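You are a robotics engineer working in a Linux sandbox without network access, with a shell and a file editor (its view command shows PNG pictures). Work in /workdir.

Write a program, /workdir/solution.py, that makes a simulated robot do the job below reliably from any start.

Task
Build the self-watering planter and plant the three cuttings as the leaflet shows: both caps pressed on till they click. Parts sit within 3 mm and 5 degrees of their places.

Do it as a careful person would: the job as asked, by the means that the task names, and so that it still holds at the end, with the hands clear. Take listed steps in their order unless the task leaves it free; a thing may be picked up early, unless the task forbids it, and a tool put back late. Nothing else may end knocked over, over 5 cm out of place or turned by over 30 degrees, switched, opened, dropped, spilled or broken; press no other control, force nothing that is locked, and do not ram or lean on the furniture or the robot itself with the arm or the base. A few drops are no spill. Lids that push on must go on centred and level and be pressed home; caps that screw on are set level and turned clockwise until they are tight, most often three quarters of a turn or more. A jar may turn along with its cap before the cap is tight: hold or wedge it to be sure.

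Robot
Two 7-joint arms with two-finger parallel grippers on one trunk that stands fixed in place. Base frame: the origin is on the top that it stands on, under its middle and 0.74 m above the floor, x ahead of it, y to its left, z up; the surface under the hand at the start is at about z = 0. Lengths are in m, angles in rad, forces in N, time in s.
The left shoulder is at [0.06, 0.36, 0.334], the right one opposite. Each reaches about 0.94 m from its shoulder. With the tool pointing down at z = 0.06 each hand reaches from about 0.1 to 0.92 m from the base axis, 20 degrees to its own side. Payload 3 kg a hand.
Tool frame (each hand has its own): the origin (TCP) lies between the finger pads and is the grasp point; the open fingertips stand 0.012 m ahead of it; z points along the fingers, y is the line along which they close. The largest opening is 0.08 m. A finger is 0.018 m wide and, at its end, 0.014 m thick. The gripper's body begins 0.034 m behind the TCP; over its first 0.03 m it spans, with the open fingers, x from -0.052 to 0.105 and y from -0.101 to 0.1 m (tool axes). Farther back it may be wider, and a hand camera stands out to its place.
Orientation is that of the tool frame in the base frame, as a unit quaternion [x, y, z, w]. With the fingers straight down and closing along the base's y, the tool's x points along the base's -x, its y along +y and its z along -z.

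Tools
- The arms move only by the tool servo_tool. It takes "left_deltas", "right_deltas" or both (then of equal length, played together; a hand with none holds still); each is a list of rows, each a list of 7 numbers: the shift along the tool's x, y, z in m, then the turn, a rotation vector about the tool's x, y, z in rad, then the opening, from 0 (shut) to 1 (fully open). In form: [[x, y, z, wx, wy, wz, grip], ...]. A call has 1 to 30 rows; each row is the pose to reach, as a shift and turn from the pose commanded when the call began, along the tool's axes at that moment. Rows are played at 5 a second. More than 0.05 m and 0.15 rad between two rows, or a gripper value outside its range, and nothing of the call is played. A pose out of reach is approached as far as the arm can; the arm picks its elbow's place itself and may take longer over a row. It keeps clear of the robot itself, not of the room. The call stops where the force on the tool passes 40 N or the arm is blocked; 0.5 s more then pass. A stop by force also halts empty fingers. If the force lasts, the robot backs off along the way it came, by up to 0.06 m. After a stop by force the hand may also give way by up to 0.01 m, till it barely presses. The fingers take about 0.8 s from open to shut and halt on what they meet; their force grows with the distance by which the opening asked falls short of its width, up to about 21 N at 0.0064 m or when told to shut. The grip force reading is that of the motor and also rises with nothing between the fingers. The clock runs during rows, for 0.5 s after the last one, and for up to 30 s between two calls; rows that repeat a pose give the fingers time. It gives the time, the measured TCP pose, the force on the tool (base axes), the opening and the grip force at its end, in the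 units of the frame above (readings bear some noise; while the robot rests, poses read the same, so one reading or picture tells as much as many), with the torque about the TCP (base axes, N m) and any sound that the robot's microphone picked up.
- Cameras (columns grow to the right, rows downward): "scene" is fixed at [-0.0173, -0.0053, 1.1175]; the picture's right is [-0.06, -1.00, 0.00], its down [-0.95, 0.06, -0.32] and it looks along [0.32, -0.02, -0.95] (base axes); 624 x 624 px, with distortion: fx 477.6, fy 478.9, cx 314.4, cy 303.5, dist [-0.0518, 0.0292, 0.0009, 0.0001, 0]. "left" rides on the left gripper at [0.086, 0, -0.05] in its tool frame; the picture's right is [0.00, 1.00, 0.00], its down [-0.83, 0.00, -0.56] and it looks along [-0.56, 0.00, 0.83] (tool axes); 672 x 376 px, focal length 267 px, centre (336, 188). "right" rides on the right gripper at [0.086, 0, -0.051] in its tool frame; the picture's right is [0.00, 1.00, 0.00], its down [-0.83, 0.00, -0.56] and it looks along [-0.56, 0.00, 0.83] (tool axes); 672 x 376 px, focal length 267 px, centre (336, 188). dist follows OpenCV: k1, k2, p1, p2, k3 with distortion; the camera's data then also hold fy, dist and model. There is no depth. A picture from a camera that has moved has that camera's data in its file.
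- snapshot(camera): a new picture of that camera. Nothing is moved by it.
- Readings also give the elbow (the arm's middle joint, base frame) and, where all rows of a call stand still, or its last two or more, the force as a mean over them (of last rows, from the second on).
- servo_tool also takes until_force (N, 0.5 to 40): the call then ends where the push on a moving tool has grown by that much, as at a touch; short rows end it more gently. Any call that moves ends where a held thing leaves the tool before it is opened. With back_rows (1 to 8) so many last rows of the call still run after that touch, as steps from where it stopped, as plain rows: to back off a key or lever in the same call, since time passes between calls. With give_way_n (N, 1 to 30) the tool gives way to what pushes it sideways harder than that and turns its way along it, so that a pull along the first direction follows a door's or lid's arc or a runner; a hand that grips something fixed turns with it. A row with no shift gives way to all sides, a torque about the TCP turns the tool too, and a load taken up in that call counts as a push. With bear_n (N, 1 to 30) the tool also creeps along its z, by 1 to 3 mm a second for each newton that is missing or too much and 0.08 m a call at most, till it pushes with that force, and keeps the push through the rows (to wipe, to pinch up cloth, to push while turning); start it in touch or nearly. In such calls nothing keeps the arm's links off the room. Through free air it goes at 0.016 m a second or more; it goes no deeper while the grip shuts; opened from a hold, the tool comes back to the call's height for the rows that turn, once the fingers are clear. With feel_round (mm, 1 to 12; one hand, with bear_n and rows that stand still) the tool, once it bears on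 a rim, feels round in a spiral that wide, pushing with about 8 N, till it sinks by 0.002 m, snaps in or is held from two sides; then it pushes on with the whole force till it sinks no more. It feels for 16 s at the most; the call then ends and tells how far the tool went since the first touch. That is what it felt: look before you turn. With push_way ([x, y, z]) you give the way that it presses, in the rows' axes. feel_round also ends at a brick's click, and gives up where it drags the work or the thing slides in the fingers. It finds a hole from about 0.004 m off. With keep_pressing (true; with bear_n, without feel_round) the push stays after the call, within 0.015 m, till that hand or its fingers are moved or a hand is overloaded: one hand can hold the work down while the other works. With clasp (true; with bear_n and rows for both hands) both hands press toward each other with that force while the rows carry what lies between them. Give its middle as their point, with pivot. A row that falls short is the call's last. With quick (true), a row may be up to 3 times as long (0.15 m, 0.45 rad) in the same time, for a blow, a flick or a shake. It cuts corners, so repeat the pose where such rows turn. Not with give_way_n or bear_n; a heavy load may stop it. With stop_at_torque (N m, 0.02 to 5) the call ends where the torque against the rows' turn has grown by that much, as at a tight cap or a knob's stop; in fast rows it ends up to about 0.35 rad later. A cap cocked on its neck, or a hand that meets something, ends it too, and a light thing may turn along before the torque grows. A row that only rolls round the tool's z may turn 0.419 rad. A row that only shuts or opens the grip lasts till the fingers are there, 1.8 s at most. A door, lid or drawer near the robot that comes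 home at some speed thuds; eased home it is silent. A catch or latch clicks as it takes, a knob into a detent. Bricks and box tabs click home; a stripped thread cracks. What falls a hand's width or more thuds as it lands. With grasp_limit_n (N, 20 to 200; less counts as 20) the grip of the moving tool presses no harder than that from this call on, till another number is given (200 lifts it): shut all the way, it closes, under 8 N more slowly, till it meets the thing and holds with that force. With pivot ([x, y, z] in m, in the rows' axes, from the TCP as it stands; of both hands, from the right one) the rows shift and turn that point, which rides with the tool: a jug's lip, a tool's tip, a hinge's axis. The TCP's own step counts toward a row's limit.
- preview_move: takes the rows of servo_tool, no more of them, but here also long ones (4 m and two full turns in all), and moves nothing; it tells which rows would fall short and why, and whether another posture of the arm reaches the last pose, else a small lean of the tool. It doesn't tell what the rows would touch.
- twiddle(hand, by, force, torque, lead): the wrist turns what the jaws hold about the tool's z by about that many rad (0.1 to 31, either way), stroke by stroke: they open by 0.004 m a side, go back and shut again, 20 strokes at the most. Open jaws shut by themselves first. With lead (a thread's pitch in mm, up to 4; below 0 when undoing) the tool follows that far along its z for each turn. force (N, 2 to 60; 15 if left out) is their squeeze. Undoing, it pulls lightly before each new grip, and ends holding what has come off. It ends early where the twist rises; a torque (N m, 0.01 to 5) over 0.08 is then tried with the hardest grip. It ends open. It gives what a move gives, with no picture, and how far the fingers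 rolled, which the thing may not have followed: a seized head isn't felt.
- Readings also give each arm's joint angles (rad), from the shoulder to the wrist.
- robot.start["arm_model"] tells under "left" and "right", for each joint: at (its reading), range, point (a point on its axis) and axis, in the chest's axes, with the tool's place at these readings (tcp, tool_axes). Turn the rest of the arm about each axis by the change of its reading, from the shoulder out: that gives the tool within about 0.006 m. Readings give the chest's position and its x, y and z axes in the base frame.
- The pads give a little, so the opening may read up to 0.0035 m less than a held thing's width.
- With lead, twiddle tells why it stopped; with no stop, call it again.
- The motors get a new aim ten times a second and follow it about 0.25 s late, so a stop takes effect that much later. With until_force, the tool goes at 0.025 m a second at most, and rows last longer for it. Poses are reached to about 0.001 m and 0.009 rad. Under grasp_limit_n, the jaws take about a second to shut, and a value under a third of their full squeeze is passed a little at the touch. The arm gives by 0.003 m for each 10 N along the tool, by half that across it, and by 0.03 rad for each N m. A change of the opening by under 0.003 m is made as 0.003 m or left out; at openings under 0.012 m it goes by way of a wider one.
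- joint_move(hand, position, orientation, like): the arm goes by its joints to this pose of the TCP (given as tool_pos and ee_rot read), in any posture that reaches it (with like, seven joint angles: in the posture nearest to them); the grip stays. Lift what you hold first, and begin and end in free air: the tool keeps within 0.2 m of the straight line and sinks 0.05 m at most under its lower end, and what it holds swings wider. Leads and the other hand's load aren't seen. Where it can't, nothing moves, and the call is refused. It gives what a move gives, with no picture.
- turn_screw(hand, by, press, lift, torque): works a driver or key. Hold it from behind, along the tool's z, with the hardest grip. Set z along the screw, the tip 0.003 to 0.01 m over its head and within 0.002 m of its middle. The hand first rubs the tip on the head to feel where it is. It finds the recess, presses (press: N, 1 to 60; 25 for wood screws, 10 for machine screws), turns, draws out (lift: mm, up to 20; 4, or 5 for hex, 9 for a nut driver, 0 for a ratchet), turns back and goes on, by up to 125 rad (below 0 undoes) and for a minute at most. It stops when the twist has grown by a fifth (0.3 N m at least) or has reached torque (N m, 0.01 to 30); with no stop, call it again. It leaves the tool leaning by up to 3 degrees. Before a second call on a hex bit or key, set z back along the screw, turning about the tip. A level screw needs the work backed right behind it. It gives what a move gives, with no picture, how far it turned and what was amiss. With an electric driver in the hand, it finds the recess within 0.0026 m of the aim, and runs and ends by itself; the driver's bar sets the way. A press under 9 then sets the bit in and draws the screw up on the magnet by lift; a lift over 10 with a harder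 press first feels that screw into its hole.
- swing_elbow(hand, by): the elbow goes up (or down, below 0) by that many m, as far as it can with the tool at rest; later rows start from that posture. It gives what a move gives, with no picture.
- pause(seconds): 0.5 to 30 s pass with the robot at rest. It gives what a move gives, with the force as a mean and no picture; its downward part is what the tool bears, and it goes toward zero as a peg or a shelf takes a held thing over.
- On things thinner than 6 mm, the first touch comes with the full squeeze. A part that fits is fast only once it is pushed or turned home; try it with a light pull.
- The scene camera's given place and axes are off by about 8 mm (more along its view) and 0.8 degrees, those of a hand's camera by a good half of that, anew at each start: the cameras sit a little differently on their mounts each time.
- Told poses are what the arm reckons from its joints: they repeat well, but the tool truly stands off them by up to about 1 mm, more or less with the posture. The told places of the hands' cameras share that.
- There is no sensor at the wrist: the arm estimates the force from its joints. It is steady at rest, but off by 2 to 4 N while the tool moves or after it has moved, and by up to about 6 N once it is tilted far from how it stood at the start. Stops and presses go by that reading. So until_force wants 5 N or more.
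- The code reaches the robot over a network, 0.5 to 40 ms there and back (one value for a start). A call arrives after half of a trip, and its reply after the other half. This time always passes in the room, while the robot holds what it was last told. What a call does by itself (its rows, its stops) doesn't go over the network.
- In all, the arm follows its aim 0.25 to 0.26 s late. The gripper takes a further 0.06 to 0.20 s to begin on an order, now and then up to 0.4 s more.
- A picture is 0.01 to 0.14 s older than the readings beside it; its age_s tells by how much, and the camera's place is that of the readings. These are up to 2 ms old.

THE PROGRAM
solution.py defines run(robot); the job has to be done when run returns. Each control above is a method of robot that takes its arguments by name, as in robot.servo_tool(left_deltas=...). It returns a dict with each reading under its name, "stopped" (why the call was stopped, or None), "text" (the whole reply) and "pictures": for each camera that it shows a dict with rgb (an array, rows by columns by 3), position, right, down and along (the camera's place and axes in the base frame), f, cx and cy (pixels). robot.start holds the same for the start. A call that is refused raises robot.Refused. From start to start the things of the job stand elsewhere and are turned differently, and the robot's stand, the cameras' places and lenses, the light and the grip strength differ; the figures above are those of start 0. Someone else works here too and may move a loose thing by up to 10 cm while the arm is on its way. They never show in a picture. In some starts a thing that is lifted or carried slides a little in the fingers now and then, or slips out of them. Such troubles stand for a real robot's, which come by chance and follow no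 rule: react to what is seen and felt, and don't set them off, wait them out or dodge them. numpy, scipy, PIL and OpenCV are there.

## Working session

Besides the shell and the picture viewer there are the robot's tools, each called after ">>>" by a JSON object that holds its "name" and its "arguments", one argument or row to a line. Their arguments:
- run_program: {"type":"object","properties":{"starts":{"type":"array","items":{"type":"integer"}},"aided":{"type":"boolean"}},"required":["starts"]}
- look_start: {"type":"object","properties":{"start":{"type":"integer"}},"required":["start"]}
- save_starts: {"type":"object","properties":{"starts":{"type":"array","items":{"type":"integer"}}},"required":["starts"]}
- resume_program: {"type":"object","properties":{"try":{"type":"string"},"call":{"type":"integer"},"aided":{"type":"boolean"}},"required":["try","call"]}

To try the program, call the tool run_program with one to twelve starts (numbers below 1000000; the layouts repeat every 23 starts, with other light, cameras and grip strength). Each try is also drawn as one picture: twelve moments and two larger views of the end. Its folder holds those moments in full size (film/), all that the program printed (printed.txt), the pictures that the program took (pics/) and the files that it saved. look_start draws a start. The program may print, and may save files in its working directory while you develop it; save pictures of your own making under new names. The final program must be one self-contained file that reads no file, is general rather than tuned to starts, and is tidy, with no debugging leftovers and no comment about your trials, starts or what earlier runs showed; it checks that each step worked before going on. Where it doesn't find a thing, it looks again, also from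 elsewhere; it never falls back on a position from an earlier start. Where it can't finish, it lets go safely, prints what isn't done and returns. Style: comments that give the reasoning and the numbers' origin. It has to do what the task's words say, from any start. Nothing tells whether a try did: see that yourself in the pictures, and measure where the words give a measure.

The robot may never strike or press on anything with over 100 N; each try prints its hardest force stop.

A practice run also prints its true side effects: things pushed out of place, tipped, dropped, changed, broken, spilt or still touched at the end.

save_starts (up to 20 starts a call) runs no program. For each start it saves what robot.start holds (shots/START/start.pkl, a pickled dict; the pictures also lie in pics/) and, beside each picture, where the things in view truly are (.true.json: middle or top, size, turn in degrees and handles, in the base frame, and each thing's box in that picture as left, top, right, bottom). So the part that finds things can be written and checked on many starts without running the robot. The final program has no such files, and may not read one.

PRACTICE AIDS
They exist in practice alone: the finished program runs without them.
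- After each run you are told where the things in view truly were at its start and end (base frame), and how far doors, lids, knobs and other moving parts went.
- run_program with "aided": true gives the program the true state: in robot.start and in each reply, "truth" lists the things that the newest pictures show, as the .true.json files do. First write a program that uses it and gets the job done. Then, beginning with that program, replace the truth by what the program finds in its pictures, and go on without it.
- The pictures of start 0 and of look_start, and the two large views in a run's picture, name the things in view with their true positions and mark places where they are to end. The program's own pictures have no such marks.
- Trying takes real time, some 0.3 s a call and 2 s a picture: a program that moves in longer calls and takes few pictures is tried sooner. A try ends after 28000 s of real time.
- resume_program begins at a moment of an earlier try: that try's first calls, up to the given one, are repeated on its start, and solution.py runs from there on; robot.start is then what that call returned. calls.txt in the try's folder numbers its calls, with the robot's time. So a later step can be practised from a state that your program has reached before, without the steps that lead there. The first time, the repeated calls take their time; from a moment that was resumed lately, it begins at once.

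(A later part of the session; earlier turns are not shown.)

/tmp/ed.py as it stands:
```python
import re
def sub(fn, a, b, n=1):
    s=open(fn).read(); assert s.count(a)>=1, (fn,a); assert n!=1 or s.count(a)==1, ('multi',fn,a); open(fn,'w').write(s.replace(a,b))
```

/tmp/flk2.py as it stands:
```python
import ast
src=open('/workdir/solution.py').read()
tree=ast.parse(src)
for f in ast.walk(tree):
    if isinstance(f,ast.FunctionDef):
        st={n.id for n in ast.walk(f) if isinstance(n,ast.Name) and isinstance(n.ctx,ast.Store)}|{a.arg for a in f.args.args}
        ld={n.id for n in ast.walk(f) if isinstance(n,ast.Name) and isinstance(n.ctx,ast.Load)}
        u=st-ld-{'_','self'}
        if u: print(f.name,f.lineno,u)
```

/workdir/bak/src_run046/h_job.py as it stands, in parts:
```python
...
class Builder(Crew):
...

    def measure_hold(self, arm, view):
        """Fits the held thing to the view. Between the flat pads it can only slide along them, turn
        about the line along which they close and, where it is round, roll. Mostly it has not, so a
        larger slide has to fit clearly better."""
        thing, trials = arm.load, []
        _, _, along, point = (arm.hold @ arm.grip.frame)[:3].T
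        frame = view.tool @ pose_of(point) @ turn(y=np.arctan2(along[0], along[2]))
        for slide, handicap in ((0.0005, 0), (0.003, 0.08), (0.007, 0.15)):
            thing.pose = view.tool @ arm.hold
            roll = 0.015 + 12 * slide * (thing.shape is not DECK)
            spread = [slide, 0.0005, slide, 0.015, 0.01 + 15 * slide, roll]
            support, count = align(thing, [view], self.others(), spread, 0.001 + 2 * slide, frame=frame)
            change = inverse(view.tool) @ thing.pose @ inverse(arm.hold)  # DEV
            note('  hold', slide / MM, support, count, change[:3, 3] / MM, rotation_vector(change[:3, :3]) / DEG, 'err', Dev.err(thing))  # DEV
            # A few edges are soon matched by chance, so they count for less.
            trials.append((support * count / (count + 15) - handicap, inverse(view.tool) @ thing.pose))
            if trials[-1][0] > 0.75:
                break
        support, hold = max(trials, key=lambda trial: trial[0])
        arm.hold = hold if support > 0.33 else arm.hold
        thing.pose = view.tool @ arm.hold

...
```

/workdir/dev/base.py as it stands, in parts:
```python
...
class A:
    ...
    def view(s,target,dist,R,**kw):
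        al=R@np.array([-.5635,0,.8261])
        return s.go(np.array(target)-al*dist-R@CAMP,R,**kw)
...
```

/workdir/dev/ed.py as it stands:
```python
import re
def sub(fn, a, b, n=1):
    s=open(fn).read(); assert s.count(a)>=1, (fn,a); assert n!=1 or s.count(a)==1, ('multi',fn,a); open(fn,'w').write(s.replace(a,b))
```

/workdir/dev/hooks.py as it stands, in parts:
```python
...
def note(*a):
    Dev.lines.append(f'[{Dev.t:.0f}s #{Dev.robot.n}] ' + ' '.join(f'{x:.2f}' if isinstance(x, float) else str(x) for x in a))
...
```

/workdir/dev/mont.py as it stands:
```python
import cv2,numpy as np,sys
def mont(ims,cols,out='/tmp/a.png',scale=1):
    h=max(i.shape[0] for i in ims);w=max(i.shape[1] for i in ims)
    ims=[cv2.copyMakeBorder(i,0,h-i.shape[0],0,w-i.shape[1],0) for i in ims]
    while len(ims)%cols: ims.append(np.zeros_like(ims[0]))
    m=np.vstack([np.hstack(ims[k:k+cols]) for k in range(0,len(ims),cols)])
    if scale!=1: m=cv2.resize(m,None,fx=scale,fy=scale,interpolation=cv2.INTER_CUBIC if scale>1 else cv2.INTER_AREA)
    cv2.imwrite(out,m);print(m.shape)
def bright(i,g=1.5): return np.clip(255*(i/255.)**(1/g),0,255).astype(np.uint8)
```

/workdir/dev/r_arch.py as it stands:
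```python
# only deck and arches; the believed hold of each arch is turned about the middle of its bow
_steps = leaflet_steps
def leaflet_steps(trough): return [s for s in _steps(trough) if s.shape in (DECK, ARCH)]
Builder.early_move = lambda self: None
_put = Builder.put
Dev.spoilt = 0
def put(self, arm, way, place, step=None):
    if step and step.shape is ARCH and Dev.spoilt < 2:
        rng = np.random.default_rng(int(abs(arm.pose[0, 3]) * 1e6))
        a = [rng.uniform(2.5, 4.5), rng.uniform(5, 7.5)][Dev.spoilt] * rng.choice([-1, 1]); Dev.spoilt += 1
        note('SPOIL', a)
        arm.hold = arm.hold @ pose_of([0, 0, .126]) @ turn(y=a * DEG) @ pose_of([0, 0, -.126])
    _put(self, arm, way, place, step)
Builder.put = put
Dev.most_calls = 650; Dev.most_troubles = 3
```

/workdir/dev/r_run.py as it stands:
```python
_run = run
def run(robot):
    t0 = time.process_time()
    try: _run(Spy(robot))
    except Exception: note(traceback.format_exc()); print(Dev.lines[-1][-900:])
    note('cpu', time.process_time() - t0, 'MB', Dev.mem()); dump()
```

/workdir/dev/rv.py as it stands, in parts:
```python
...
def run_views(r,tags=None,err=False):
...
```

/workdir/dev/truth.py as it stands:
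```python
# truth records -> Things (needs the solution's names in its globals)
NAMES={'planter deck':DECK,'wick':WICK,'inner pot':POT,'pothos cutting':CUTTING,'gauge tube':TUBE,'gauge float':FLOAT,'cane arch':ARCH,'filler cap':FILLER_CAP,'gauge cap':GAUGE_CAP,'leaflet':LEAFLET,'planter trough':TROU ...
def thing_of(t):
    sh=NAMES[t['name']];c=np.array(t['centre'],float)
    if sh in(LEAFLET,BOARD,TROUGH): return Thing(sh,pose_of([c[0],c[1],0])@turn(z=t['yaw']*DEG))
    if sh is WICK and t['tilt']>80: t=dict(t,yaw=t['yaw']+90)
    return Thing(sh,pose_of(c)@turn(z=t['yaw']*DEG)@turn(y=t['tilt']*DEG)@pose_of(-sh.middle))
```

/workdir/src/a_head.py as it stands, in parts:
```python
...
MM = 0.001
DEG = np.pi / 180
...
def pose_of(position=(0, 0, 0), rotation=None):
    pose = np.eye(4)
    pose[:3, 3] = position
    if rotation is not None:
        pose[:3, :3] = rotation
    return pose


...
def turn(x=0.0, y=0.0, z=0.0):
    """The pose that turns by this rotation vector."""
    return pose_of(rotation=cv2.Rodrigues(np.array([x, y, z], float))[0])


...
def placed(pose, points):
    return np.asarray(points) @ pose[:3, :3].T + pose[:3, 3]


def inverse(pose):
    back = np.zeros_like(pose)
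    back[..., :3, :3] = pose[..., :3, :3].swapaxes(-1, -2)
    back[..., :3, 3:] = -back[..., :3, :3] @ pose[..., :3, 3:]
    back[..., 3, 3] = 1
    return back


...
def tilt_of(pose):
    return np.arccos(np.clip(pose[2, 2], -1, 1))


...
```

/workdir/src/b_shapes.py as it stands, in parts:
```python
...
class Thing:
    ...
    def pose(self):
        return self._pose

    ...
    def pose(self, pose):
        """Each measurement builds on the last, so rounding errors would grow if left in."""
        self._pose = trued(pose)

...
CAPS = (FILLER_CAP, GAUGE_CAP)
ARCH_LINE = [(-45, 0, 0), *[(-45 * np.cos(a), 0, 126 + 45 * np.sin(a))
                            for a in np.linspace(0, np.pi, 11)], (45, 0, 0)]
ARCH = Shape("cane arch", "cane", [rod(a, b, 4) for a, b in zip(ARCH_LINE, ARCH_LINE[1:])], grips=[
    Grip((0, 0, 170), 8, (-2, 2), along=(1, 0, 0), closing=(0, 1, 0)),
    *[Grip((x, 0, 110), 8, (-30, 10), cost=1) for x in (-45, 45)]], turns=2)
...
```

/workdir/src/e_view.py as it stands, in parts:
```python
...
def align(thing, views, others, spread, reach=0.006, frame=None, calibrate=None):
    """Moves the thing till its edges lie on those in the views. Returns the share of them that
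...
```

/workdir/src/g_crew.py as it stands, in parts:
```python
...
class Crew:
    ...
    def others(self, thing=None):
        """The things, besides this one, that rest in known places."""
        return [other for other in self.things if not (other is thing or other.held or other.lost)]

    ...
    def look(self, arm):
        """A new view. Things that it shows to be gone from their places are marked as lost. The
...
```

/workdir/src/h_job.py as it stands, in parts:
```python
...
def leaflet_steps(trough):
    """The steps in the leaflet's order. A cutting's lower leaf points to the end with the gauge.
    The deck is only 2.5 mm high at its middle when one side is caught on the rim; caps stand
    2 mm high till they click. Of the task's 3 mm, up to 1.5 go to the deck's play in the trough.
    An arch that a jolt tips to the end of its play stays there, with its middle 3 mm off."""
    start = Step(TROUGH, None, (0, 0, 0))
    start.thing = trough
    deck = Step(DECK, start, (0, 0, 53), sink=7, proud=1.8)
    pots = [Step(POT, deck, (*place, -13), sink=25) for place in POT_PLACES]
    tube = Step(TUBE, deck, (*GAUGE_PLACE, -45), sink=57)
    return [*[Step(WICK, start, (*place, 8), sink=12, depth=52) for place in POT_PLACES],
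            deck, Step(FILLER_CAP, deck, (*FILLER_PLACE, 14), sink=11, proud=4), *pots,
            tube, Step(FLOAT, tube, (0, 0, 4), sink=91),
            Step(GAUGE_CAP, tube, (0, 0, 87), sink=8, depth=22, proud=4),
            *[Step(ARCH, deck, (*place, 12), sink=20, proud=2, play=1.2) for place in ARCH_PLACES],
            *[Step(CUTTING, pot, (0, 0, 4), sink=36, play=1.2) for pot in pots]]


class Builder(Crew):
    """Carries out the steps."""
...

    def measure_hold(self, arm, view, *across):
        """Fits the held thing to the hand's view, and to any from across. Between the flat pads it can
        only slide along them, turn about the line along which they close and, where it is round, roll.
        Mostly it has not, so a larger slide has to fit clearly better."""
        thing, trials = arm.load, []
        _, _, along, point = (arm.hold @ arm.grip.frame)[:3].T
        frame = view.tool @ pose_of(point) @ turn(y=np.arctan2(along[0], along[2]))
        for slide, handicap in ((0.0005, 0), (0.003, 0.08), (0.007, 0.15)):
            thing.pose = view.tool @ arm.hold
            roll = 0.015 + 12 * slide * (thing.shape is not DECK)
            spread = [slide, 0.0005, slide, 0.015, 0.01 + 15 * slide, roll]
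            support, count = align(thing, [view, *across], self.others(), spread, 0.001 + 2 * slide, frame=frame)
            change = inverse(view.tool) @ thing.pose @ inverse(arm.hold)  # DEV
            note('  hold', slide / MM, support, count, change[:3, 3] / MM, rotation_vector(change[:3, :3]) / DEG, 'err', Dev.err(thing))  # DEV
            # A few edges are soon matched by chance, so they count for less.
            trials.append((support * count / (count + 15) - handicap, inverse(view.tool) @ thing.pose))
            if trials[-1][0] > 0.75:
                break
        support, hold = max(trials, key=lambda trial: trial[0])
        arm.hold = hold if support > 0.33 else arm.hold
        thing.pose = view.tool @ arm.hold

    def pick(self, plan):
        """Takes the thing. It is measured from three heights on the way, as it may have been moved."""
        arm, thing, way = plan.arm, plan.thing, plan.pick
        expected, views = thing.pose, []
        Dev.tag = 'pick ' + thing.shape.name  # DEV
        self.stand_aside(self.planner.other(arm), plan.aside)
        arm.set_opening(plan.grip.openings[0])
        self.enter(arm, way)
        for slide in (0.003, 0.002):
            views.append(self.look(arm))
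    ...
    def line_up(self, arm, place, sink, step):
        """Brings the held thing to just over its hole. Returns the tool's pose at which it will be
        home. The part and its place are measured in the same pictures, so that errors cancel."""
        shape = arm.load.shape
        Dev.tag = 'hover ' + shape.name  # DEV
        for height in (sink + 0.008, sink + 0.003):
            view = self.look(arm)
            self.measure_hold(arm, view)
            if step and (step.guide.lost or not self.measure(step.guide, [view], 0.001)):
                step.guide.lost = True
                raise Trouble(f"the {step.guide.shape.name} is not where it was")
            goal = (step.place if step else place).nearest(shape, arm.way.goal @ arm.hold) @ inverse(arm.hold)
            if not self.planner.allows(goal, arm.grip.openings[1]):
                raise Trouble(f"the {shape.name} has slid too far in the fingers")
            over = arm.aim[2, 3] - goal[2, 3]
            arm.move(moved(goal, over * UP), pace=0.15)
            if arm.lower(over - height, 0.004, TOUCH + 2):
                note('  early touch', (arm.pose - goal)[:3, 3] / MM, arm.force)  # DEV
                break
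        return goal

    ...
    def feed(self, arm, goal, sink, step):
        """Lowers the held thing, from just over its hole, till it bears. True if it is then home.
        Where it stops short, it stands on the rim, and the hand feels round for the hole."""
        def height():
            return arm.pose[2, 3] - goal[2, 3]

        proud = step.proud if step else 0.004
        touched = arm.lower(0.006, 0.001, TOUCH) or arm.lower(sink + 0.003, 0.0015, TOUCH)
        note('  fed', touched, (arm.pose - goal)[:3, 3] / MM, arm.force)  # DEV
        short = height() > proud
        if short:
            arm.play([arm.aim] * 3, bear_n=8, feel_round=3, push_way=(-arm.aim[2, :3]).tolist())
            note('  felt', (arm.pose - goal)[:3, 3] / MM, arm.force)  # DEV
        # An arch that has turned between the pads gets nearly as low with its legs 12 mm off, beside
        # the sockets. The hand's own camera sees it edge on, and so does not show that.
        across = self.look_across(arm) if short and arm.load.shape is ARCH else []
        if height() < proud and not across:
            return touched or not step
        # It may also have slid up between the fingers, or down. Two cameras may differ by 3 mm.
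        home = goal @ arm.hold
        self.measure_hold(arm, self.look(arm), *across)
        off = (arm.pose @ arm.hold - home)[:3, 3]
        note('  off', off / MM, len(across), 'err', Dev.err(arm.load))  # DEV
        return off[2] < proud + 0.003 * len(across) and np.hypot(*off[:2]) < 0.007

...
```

View /tmp/a.png

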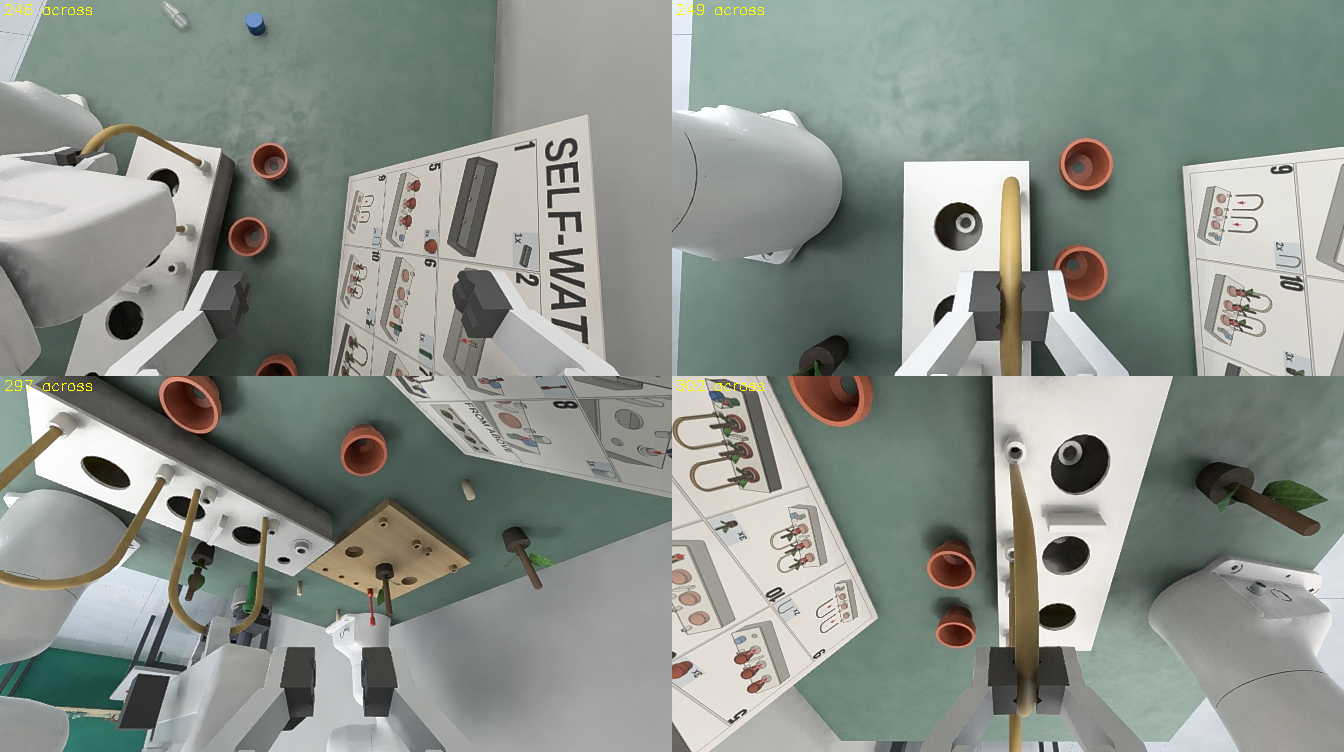

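```bash
cd /workdir && cat > /tmp/e3.py <<'E'
from ed import sub
h, g, b = 'src/h_job.py', 'src/g_crew.py', 'src/b_shapes.py'
sub(h, '''    def measure_hold(self, arm, view, *across):
        """Fits the held thing to the hand's view, and to any from across. Between the flat pads it can
        only slide along them, turn about the line along which they close and, where it is round, roll.
        Mostly it has not, so a larger slide has to fit clearly better."""''',
'''    def measure_hold(self, arm, view):
        """Fits the held thing to the view. Between the flat pads it can only slide along them, turn
        about the line along which they close and, where it is round, roll. Mostly it has not, so a
        larger slide has to fit clearly better."""''')
sub(h, '''align(thing, [view, *across], self.others(), spread, 0.001 + 2 * slide, frame=frame)''',
       '''align(thing, [view], self.others(), spread, 0.001 + 2 * slide, frame=frame)''')
sub(h, '''    def pick(self, plan):
''', '''    def measure_swing(self, arm, views):
        """Fits how the held arch has swung about the middle of its bow, in steps of half a leg's width."""
        trials = []
        for swing in np.linspace(-12, 12, 13) * DEG:
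            bow = arm.pose @ arm.hold @ pose_of(ARCH_BOW * MM) @ turn(y=swing)
            arm.load.pose = bow @ pose_of(-ARCH_BOW * MM)
            support, _ = align(arm.load, views, self.others(), [0.001, 0.0005, 0.001, 0.01, 0.02, 0], 0.003, frame=bow)
            trials.append((support - 0.1 * abs(swing), inverse(arm.pose) @ arm.load.pose))
        note('  swings', np.array([100 * trial[0] for trial in trials]).round().astype(int))  # DEV
        arm.hold = max(trials, key=lambda trial: trial[0])[1]

    def pick(self, plan):
''')
sub(h, '''        self.measure_hold(arm, self.look(arm), *across)
''', '''        view = self.look(arm)
        self.measure_hold(arm, view)
        if across:
            self.measure_swing(arm, [view, *across])
''')
sub(h, '''        off = (arm.pose @ arm.hold - home)[:3, 3]
''', '''        off = (arm.pose @ arm.hold - home)[:3, 3]
        arm.load.pose = arm.pose @ arm.hold  # DEV
''')
sub(b, '''ARCH_LINE = [(-45, 0, 0), *[(-45 * np.cos(a), 0, 126 + 45 * np.sin(a))
                            for a in np.linspace(0, np.pi, 11)], (45, 0, 0)]
''', '''ARCH_BOW = np.array([0, 0, 126])     # the middle of its half circle
ARCH_LINE = [(-45, 0, 0), *[ARCH_BOW + [-45 * np.cos(a), 0, 45 * np.sin(a)]
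                            for a in np.linspace(0, np.pi, 11)], (45, 0, 0)]
''')
E
./py /tmp/e3.py; cat dev/load.py; grep -n "^def rod" -A8 src/b_shapes.py
cat > dev/t_swing.py <<'E'
from rv import *
import load
class B: pass
for r in [(48,2),(48,3),(48,9),(48,8),(49,25),(49,5),(49,13),(49,20)]:
    V,A,T=run_views(r,err=True); V=[v for v in V if v.tag=='across']
    for a,o in zip(V,V[1:]):
        if a.e['held'] or not o.e['held'] or o.n-a.n>12: continue
        for v in (a,o): v.arm.camera_error=v.e['err']
        arm=o.arm; arm.pose=o.e['pose']; arm.hold=o.e['hold']; arm.grip=ARCH.grips[0]
        arm.load=[t for t in o.things if t.held][0]
        b=B(); b.others=lambda: [t for t in o.things if not t.held]
        Builder.measure_hold(b,arm,o); h0=arm.hold
        Builder.measure_swing(b,arm,[o,a]); p=arm.pose@arm.hold
        t=min((t for t in o.e['truth'] if t['name']=='cane arch'),key=lambda t:np.linalg.norm(t['centre']-placed(p,ARCH.middle)))
        print(r,o.n,'err',((placed(p,ARCH.middle)-t['centre'])/MM).round(1),'tilt %.1f/%d'%(tilt_of(p)/DEG,t['tilt']),'foot',(p[:3,3]/MM).round(1))
E
OMP_NUM_THREADS=1 ./py dev/t_swing.py 2>&1 | cut -c1-170
```

```text
import glob,pickle,sys,os,time
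for _f in sorted(glob.glob('/workdir/src/*.py')): exec(compile(open(_f).read(),_f,'exec'))
np.set_printoptions(suppress=True,precision=2,linewidth=170)
51:def rod(start, end, radius):
52-    way = unit(np.subtract(end, start))
53-    across = np.array([[way[2], 0, -way[0]], [0, 1, 0], way])     # rods lie in the x-z plane
54-    section = ring(radius, [0, 0, 0], 20) @ across
55-    return Piece(np.vstack([section + start, section + end]))
56-
57-
58-def circle_mark(middle, radius, brighter):
59-    """A sharp round edge on a level face: its points, outward directions, and on which side it
Traceback (most recent call last):
  File "/workdir/dev/t_swing.py", line 12, in <module>
    Builder.measure_hold(b,arm,o); h0=arm.hold
    ~~~~~~~~~~~~~~~~~~~~^^^^^^^^^
  File "/workdir/src/h_job.py", line 109, in measure_hold
    note('  hold', slide / MM, support, count, change[:3, 3] / MM, rotation_vector(change[:3, :3]) / DEG, 'err', Dev.err(thing))  # DEV
    ^^^^
NameError: name 'note' is not defined. Did you mean: 'None'?
```

```bash
cd /workdir && cat > dev/t_swing.py <<'E'
from rv import *
import load
class B: pass
class D: err=staticmethod(lambda t:'')
load.Dev=D; load.note=lambda *a: print(*a) if 'swings' in a[0] else None
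for r in [(48,2),(48,3),(48,9),(48,8),(49,25),(49,5),(49,13),(49,20)]:
    V,A,T=run_views(r,err=True); V=[v for v in V if v.tag=='across']
    for a,o in zip(V,V[1:]):
        if a.e['held'] or not o.e['held'] or o.n-a.n>12: continue
        for v in (a,o): v.arm.camera_error=v.e['err']
        arm=o.arm; arm.pose=o.e['pose']; arm.hold=o.e['hold']; arm.grip=ARCH.grips[0]
        arm.load=[t for t in o.things if t.held][0]
        b=B(); b.others=lambda: [t for t in o.things if not t.held]
        Builder.measure_hold(b,arm,o); h0=arm.hold
        Builder.measure_swing(b,arm,[o,a]); p=arm.pose@arm.hold
        t=min((t for t in o.e['truth'] if t['name']=='cane arch'),key=lambda t:np.linalg.norm(t['centre']-placed(p,ARCH.middle)))
        print(r,o.n,'err',((placed(p,ARCH.middle)-t['centre'])/MM).round(1),'tilt %.1f/%d'%(tilt_of(p)/DEG,t['tilt']),'foot',(p[:3,3]/MM).round(1))
E
OMP_NUM_THREADS=1 ./py dev/t_swing.py 2>&1 | cut -c1-170
```

```text
  swings [87 86 85 86 89 94 96 98 96 96 88 88 82]
(48, 2) 254 err [ 0.2  0.  -0.5] tilt 1.2/1 foot [341.9 304.4  65. ]
  swings [61 83 84 85 86 68 73 69 63 59 56 55 56]
(48, 2) 338 err [-0.1 -0.4  0.1] tilt 6.4/7 foot [342.4 151.9  70.2]
  swings [62 63 67 71 87 88 88 68 69 64 63 64 60]
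(48, 3) 251 err [ 0.7 -1.  -1.1] tilt 1.8/2 foot [341.7   3.4  65.5]
  swings [63 68 69 76 84 89 84 70 65 64 65 62 62]
(48, 3) 291 err [ 0.4 -0.7 -0.1] tilt 1.4/1 foot [ 342.  -137.3   65.4]
  swings [56 59 58 62 62 61 81 82 81 79 64 68 61]
(48, 9) 256 err [ 0.8  0.1 -0.5] tilt 0.7/1 foot [291.    5.6  65.1]
  swings [64 62 63 65 69 72 74 71 92 91 90 89 66]
(48, 9) 298 err [-0.5  0.1 -1. ] tilt 5.5/6 foot [ 288.1 -147.2   69. ]
  swings [63 68 89 89 89 82 71 67 64 63 60 56 56]
(48, 8) 316 err [-0.5 -0.3 -0.1] tilt 6.0/6 foot [340.  -21.1  70. ]
  swings [61 63 66 67 72 92 93 93 91 68 66 60 59]
(48, 8) 334 err [-0.9  0.6 -0.7] tilt 0.5/0 foot [340.8 -33.8  64.9]
  swings [50 55 55 56 66 66 64 55 55 50 50 48 48]
(49, 25) 249 err [ 0.7  0.8 -1.2] tilt 0.4/1 foot [341.3 305.4  64.3]
  swings [55 54 57 60 59 82 84 84 85 63 62 58 57]
(49, 25) 302 err [ 1.1 -1.3 -0.5] tilt 5.7/6 foot [343.3 176.3  69.5]
  swings [53 53 56 58 58 59 57 86 81 81 80 58 58]
(49, 5) 285 err [-1.  -0.1 -1.4] tilt 4.1/4 foot [341.2  57.7  87.3]
  swings [52 56 58 59 60 69 76 81 82 64 62 61 59]
(49, 5) 303 err [-0.9 -0.3 -1.7] tilt 2.2/2 foot [340.2  64.4  64.9]
  swings [56 61 60 70 68 86 87 84 65 66 62 58 54]
(49, 13) 281 err [ 0.2  0.4 -0.7] tilt 1.4/2 foot [342.1 205.5  64.9]
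  swings [61 60 63 85 83 82 65 69 68 65 65 62 60]
(49, 13) 349 err [-1.   0.4 -0.8] tilt 4.7/4 foot [347.4  76.7  68. ]
  swings [49 47 49 49 51 69 71 71 70 55 54 53 53]
(49, 20) 265 err [-0.5 -0.4 -0.7] tilt 0.4/1 foot [340.1 305.5  64.8]
  swings [67 69 71 93 93 92 75 74 71 71 64 63 62]
(49, 20) 318 err [0.1 0.1 0.3] tilt 5.4/5 foot [337.2 178.1  69.2]
```

```bash
cd /workdir && cat > /tmp/e4.py <<'E'
from ed import sub
h = 'src/h_job.py'
sub(h, '''        """Fits how the held arch has swung about the middle of its bow, in steps of half a leg's width."""
        trials = []
''', '''        """Fits how the held arch has swung about the middle of its bow. A leg's two edges are easily
        mistaken for each other, so the fit starts anew every 2 degrees, which is half a leg's width."""
        arch, trials = arm.load, []
''')
sub(h, '''            arm.load.pose = bow @ pose_of(-ARCH_BOW * MM)
            support, _ = align(arm.load, views, self.others(), [0.001, 0.0005, 0.001, 0.01, 0.02, 0], 0.003, frame=bow)
            trials.append((support - 0.1 * abs(swing), inverse(arm.pose) @ arm.load.pose))
''', '''            arch.pose = bow @ pose_of(-ARCH_BOW * MM)
            support, _ = align(arch, views, self.others(), [0.001, 0.0005, 0.001, 0.01, 0.02, 0], 0.003, frame=bow)
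            trials.append((support - 0.3 * abs(swing), arch.pose))
''')
sub(h, '''        arm.hold = max(trials, key=lambda trial: trial[0])[1]

    def pick''', '''        _, arch.pose = max(trials, key=lambda trial: trial[0])
        arm.hold = inverse(arm.pose) @ arch.pose

    def pick''')
sub(h, '''        arm.load.pose = arm.pose @ arm.hold  # DEV
''', '')
sub(h, '''        # It may also have slid up between the fingers, or down. Two cameras may differ by 3 mm.
        home = goal @ arm.hold
        view = self.look(arm)
''', '''        # It may also have slid up between the fingers, or down. Two cameras may differ by 3 mm.
        home, view = goal @ arm.hold, self.look(arm)
''')
E
./py /tmp/e4.py; OMP_NUM_THREADS=1 ./py dev/t_swing.py 2>&1 | grep -v swings | cut -c1-100; grep -n -A28 "    def feed" src/h_job.py | cut -d- -f2- | grep -v "# DEV"; ./build && awk 'length>120' solution.py | head; grep -n "DEV\|note(\|Dev\.\|find.log" solution.py; ./py /tmp/flk.py | grep -v "unused local" | head -20; ./py /tmp/flk2.py | head; ./build dev/r_arch.py dev/r_run.py
```

```text
(48, 2) 254 err [ 0.2  0.  -0.5] tilt 1.2/1 foot [341.9 304.4  65. ]
(48, 2) 338 err [-0.1 -0.4  0.1] tilt 6.4/7 foot [342.4 151.9  70.2]
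(48, 3) 251 err [ 0.7 -1.  -1.1] tilt 1.8/2 foot [341.7   3.4  65.5]
(48, 3) 291 err [ 0.4 -0.7 -0.1] tilt 1.4/1 foot [ 342.  -137.3   65.4]
(48, 9) 256 err [ 0.8  0.1 -0.5] tilt 0.7/1 foot [291.    5.6  65.1]
(48, 9) 298 err [-0.5  0.1 -1. ] tilt 5.5/6 foot [ 288.1 -147.2   69. ]
(48, 8) 316 err [-0.5 -0.3 -0.1] tilt 5.8/6 foot [340.  -21.4  69.9]
(48, 8) 334 err [-0.9  0.6 -0.7] tilt 0.5/0 foot [340.8 -33.8  64.9]
(49, 25) 249 err [ 0.7  0.9 -1.2] tilt 0.3/1 foot [341.2 305.8  64.3]
(49, 25) 302 err [ 1.1 -1.3 -0.5] tilt 5.5/6 foot [343.2 176.   69.4]
(49, 5) 285 err [-1.  -0.1 -1.4] tilt 4.1/4 foot [341.2  57.7  87.3]
(49, 5) 303 err [-0.9 -0.3 -1.7] tilt 2.2/2 foot [340.2  64.4  64.9]
(49, 13) 281 err [ 0.2  0.4 -0.7] tilt 1.4/2 foot [342.1 205.5  64.9]
(49, 13) 349 err [-1.   0.4 -0.8] tilt 4.7/4 foot [347.4  76.7  68. ]
(49, 20) 265 err [-0.5 -0.4 -0.7] tilt 0.4/1 foot [340.1 305.5  64.8]
(49, 20) 318 err [0.1 0.1 0.3] tilt 5.4/5 foot [337.2 178.1  69.2]
264:    def feed(self, arm, goal, sink, step):
        """Lowers the held thing, from just over its hole, till it bears. True if it is then home.
        Where it stops short, it stands on the rim, and the hand feels round for the hole."""
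        def height():
            return arm.pose[2, 3] - goal[2, 3]

        proud = step.proud if step else 0.004
        touched = arm.lower(0.006, 0.001, TOUCH) or arm.lower(sink + 0.003, 0.0015, TOUCH)
        short = height() > proud
        if short:
            arm.play([arm.aim] * 3, bear_n=8, feel_round=3, push_way=(-arm.aim[2, :3]).tolist())
        # An arch that has turned between the pads gets nearly as low with its legs 12 mm off, beside
        # the sockets. The hand's own camera sees it edge on, and so does not show that.
        across = self.look_across(arm) if short and arm.load.shape is ARCH else []
        if height() < proud and not across:
            return touched or not step
        # It may also have slid up between the fingers, or down. Two cameras may differ by 3 mm.
        home, view = goal @ arm.hold, self.look(arm)
        self.measure_hold(arm, view)
        if across:
            self.measure_swing(arm, [view, *across])
        off = (arm.pose @ arm.hold - home)[:3, 3]
        return off[2] < proud + 0.003 * len(across) and np.hypot(*off[:2]) < 0.007

    def sits(self, thing, step, views):
        """Whether the views show the thing in the step's place. An arch may lean in its sockets by
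2607 solution.py
unused def run 2601
unused global run
2755 solution.py
```

>>> {"name": "run_program", "arguments": {
  "starts": [48,17],
  "aided": true
}}

```text
start 48: the program ran to its end; ended at 558 s after 367 calls; force stops 0; side effects: none; picture: runs/050_start48/film.png
truly, at the start (base frame, m): planter deck middle [0.4, 0.496, 0.018], turned 0.0 degrees; wick middle [0.132, -0.057, 0.018], turned -101.0 degrees; inner pot middle [0.414, 0.262, 0.02], turned 30.0 degrees; pothos cutting middle [0.128, 0.163, 0.06], turned -4.0 degrees; wick middle [0.539, -0.087, 0.018], turned 0.0 degrees; inner pot middle [0.422, 0.38, 0.02], turned -178.0 degrees; pothos cutting middle [0.321, -0.146, 0.065], turned -5.0 degrees; wick middle [0.07, -0.228, 0.018], turned 77.0 degrees; inner pot middle [0.489, 0.081, 0.02], turned -166.0 degrees; pothos cutting middle [0.534, -0.259, 0.06], turned 145.0 degrees; gauge tube middle [0.098, 0.042, 0.048], turned 172.0 degrees; gauge float middle [0.235, -0.19, 0.058], turned -90.0 degrees; cane arch middle [0.415, -0.082, 0.092], turned -90.0 degrees; cane arch middle [0.415, -0.207, 0.092], turned -90.0 degrees; filler cap middle [0.339, 0.637, 0.01], turned -70.0 degrees; gauge cap middle [0.19, 0.631, 0.015], turned 144.0 degrees
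truly, at the end (base frame, m): planter deck middle [0.296, 0.2, 0.071], turned -90.0 degrees; wick middle [0.132, -0.057, 0.018], turned -101.0 degrees; inner pot middle [0.414, 0.262, 0.02], turned 30.0 degrees; pothos cutting middle [0.128, 0.163, 0.06], turned -4.0 degrees; wick middle [0.539, -0.087, 0.018], turned 0.0 degrees; inner pot middle [0.422, 0.38, 0.02], turned -178.0 degrees; pothos cutting middle [0.321, -0.146, 0.065], turned -5.0 degrees; wick middle [0.07, -0.228, 0.018], turned 77.0 degrees; inner pot middle [0.489, 0.081, 0.02], turned -166.0 degrees; pothos cutting middle [0.534, -0.259, 0.06], turned 145.0 degrees; gauge tube middle [0.098, 0.042, 0.048], turned 172.0 degrees; gauge float middle [0.235, -0.19, 0.058], turned -90.0 degrees; cane arch middle [0.342, 0.305, 0.152], turned 90.0 degrees; cane arch middle [0.343, 0.165, 0.153], turned -90.0 degrees; filler cap middle [0.339, 0.637, 0.01], turned -70.0 degrees; gauge cap middle [0.19, 0.631, 0.015], turned 144.0 degrees
The planter is built and planted.

start 17: the program ran to its end; ended at 615 s after 408 calls; force stops 0; side effects: none; picture: runs/050_start17/film.png
truly, at the start (base frame, m): planter deck middle [0.478, 0.175, 0.018], turned 4.0 degrees; wick middle [0.495, -0.199, 0.018], turned -27.0 degrees; inner pot middle [0.138, 0.0, 0.02], turned -128.0 degrees; pothos cutting middle [0.537, -0.5, 0.06], turned 146.0 degrees; wick middle [0.528, -0.172, 0.018], turned 89.0 degrees; inner pot middle [0.42, -0.162, 0.02], turned -7.0 degrees; pothos cutting middle [0.327, -0.635, 0.06], turned 171.0 degrees; inner pot middle [0.11, -0.16, 0.02], turned -131.0 degrees; pothos cutting middle [0.485, -0.327, 0.06], turned 29.0 degrees; gauge float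 middle [0.235, -0.49, 0.058], turned -90.0 degrees; cane arch middle [0.415, -0.382, 0.092], turned -90.0 degrees; cane arch middle [0.415, -0.507, 0.092], turned -90.0 degrees; filler cap middle [0.409, 0.291, 0.01], turned 36.0 degrees; gauge cap middle [0.136, 0.168, 0.015], turned 60.0 degrees; leaflet middle [0.661, -0.176, 0.133], turned -89.0 degrees; parts board middle [0.33, -0.445, 0.015], turned -90.0 degrees
truly, at the end (base frame, m): planter deck middle [0.294, -0.099, 0.071], turned -90.0 degrees; wick middle [0.495, -0.199, 0.018], turned -27.0 degrees; inner pot middle [0.138, 0.0, 0.02], turned -128.0 degrees; pothos cutting middle [0.537, -0.5, 0.06], turned 146.0 degrees; wick middle [0.528, -0.172, 0.018], turned 89.0 degrees; inner pot middle [0.42, -0.162, 0.02], turned -7.0 degrees; pothos cutting middle [0.327, -0.635, 0.06], turned 171.0 degrees; inner pot middle [0.11, -0.16, 0.02], turned -131.0 degrees; pothos cutting middle [0.485, -0.327, 0.06], turned 29.0 degrees; gauge tube middle [0.106, -0.488, 0.048], turned 141.0 degrees; gauge float middle [0.235, -0.49, 0.058], turned -90.0 degrees; cane arch middle [0.34, 0.006, 0.152], turned 90.0 degrees; cane arch middle [0.34, -0.134, 0.152], turned -90.0 degrees; filler cap middle [0.409, 0.291, 0.01], turned 36.0 degrees; gauge cap middle [0.136, 0.168, 0.015], turned 60.0 degrees
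The planter is built and planted.
```

```bash
cd /workdir; for s in 48 17; do echo == $s; awk '/SPOIL/{p=1} p' runs/050_start$s/log.txt | grep -v "sank and bears" | grep -A1 "SPOIL\| fed\|felt\| off \|early\|TROUBLE\|STOP\|no view" | grep "SPOIL\| fed\|felt\| off \|early\|TROUBLE\|STOP\|no view\|view cost" | cut -c1-150 | sed 's/  */ /g' | head -30; done
```

```text
== 48
[320s #232] SPOIL -2.71
[336s #244] fed True [ 0.1 -0.2 21.4] [-0.1 -1.7 1.4]
[342s #245] felt [ 1.5 -1.3 0.3] [-0.8 -2.5 1.5]
[342s #245] view cost 6.72
[353s #252] off [-0.3 -0.8 1.5] 1 err [-0.2 0.4 1. ] tilt 0.8/1 yaw -89.8/90.0
[414s #291] SPOIL 6.73
[430s #302] fed True [ 0.9 -0.6 4.6] [ 1.3 -1.9 2.1]
[447s #303] felt [1.4 2.4 2.4] [-0.7 -1.7 8. ]
[447s #303] view cost 1.90
[459s #312] off [-1.7 13. 4.1] 1 err [ 0.1 0.4 -0.8] tilt 5.4/5 yaw 91.1/-90.0
[470s #321] fed True [ 0.5 1.2 19.7] [ 1.1 -1.8 2.3]
[488s #322] felt [ 1.2 1.9 -0.6] [ 0.1 -6.4 10.3]
[488s #322] view cost 1.42
[503s #333] off [-1.9 0.1 0.2] 1 err [ 0.1 0.8 -0.3] tilt 1.6/1 yaw 91.1/-90.0
== 17
[380s #272] SPOIL -3.27
[395s #284] fed True [ 0.7 -0.7 21.2] [-1. -3.2 0.2]
[413s #285] felt [ 0.1 -1.3 -1.8] [-2.5 -4.2 6.8]
[413s #285] view cost 1.43
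[426s #294] off [ 0.1 3.2 -1.5] 1 err [ 0.5 1.2 -2.1] tilt 0.8/0 yaw 90.2/90.0
[487s #331] SPOIL -6.83
[502s #343] fed True [0.3 0.4 4.3] [-2.4 -5.3 1.2]
[520s #344] felt [-2.1 0.8 3.2] [-1.1 -2.4 5.4]
[520s #344] view cost 1.25
[532s #353] off [-2. 19.8 4.3] 1 err [ 0.3 2.3 -2. ] tilt 7.6/7 yaw -89.6/-89.0
[545s #362] fed True [-0.1 -0. -0.8] [-3.2 -3.4 -0.5]
```

```bash
cd /workdir && cat > /tmp/e5.py <<'E'
from ed import sub
h = 'src/h_job.py'
sub(h, '''    2 mm high till they click. Of the task's 3 mm, up to 1.5 go to the deck's play in the trough.
    An arch that a jolt tips to the end of its play stays there, with its middle 3 mm off."""''',
'''    2 mm high till they click, and an arch that has swung past its sockets 3 mm. Of the task's 3 mm,
    up to 1.5 go to the deck's play in the trough. An arch that a jolt tips to the end of its play
    stays there, with its middle 3 mm off."""''')
E
./py /tmp/e5.py; ./build && awk 'length>120' solution.py | head; grep -n "DEV\|note(\|Dev\.\|find.log" solution.py; ./py /tmp/flk.py | grep -v "unused local" | head -20; cp -r src bak/src_run051; cp solution.py bak/solution_clean_051.py
```

```text
2608 solution.py
unused def run 2602
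unused global run
```

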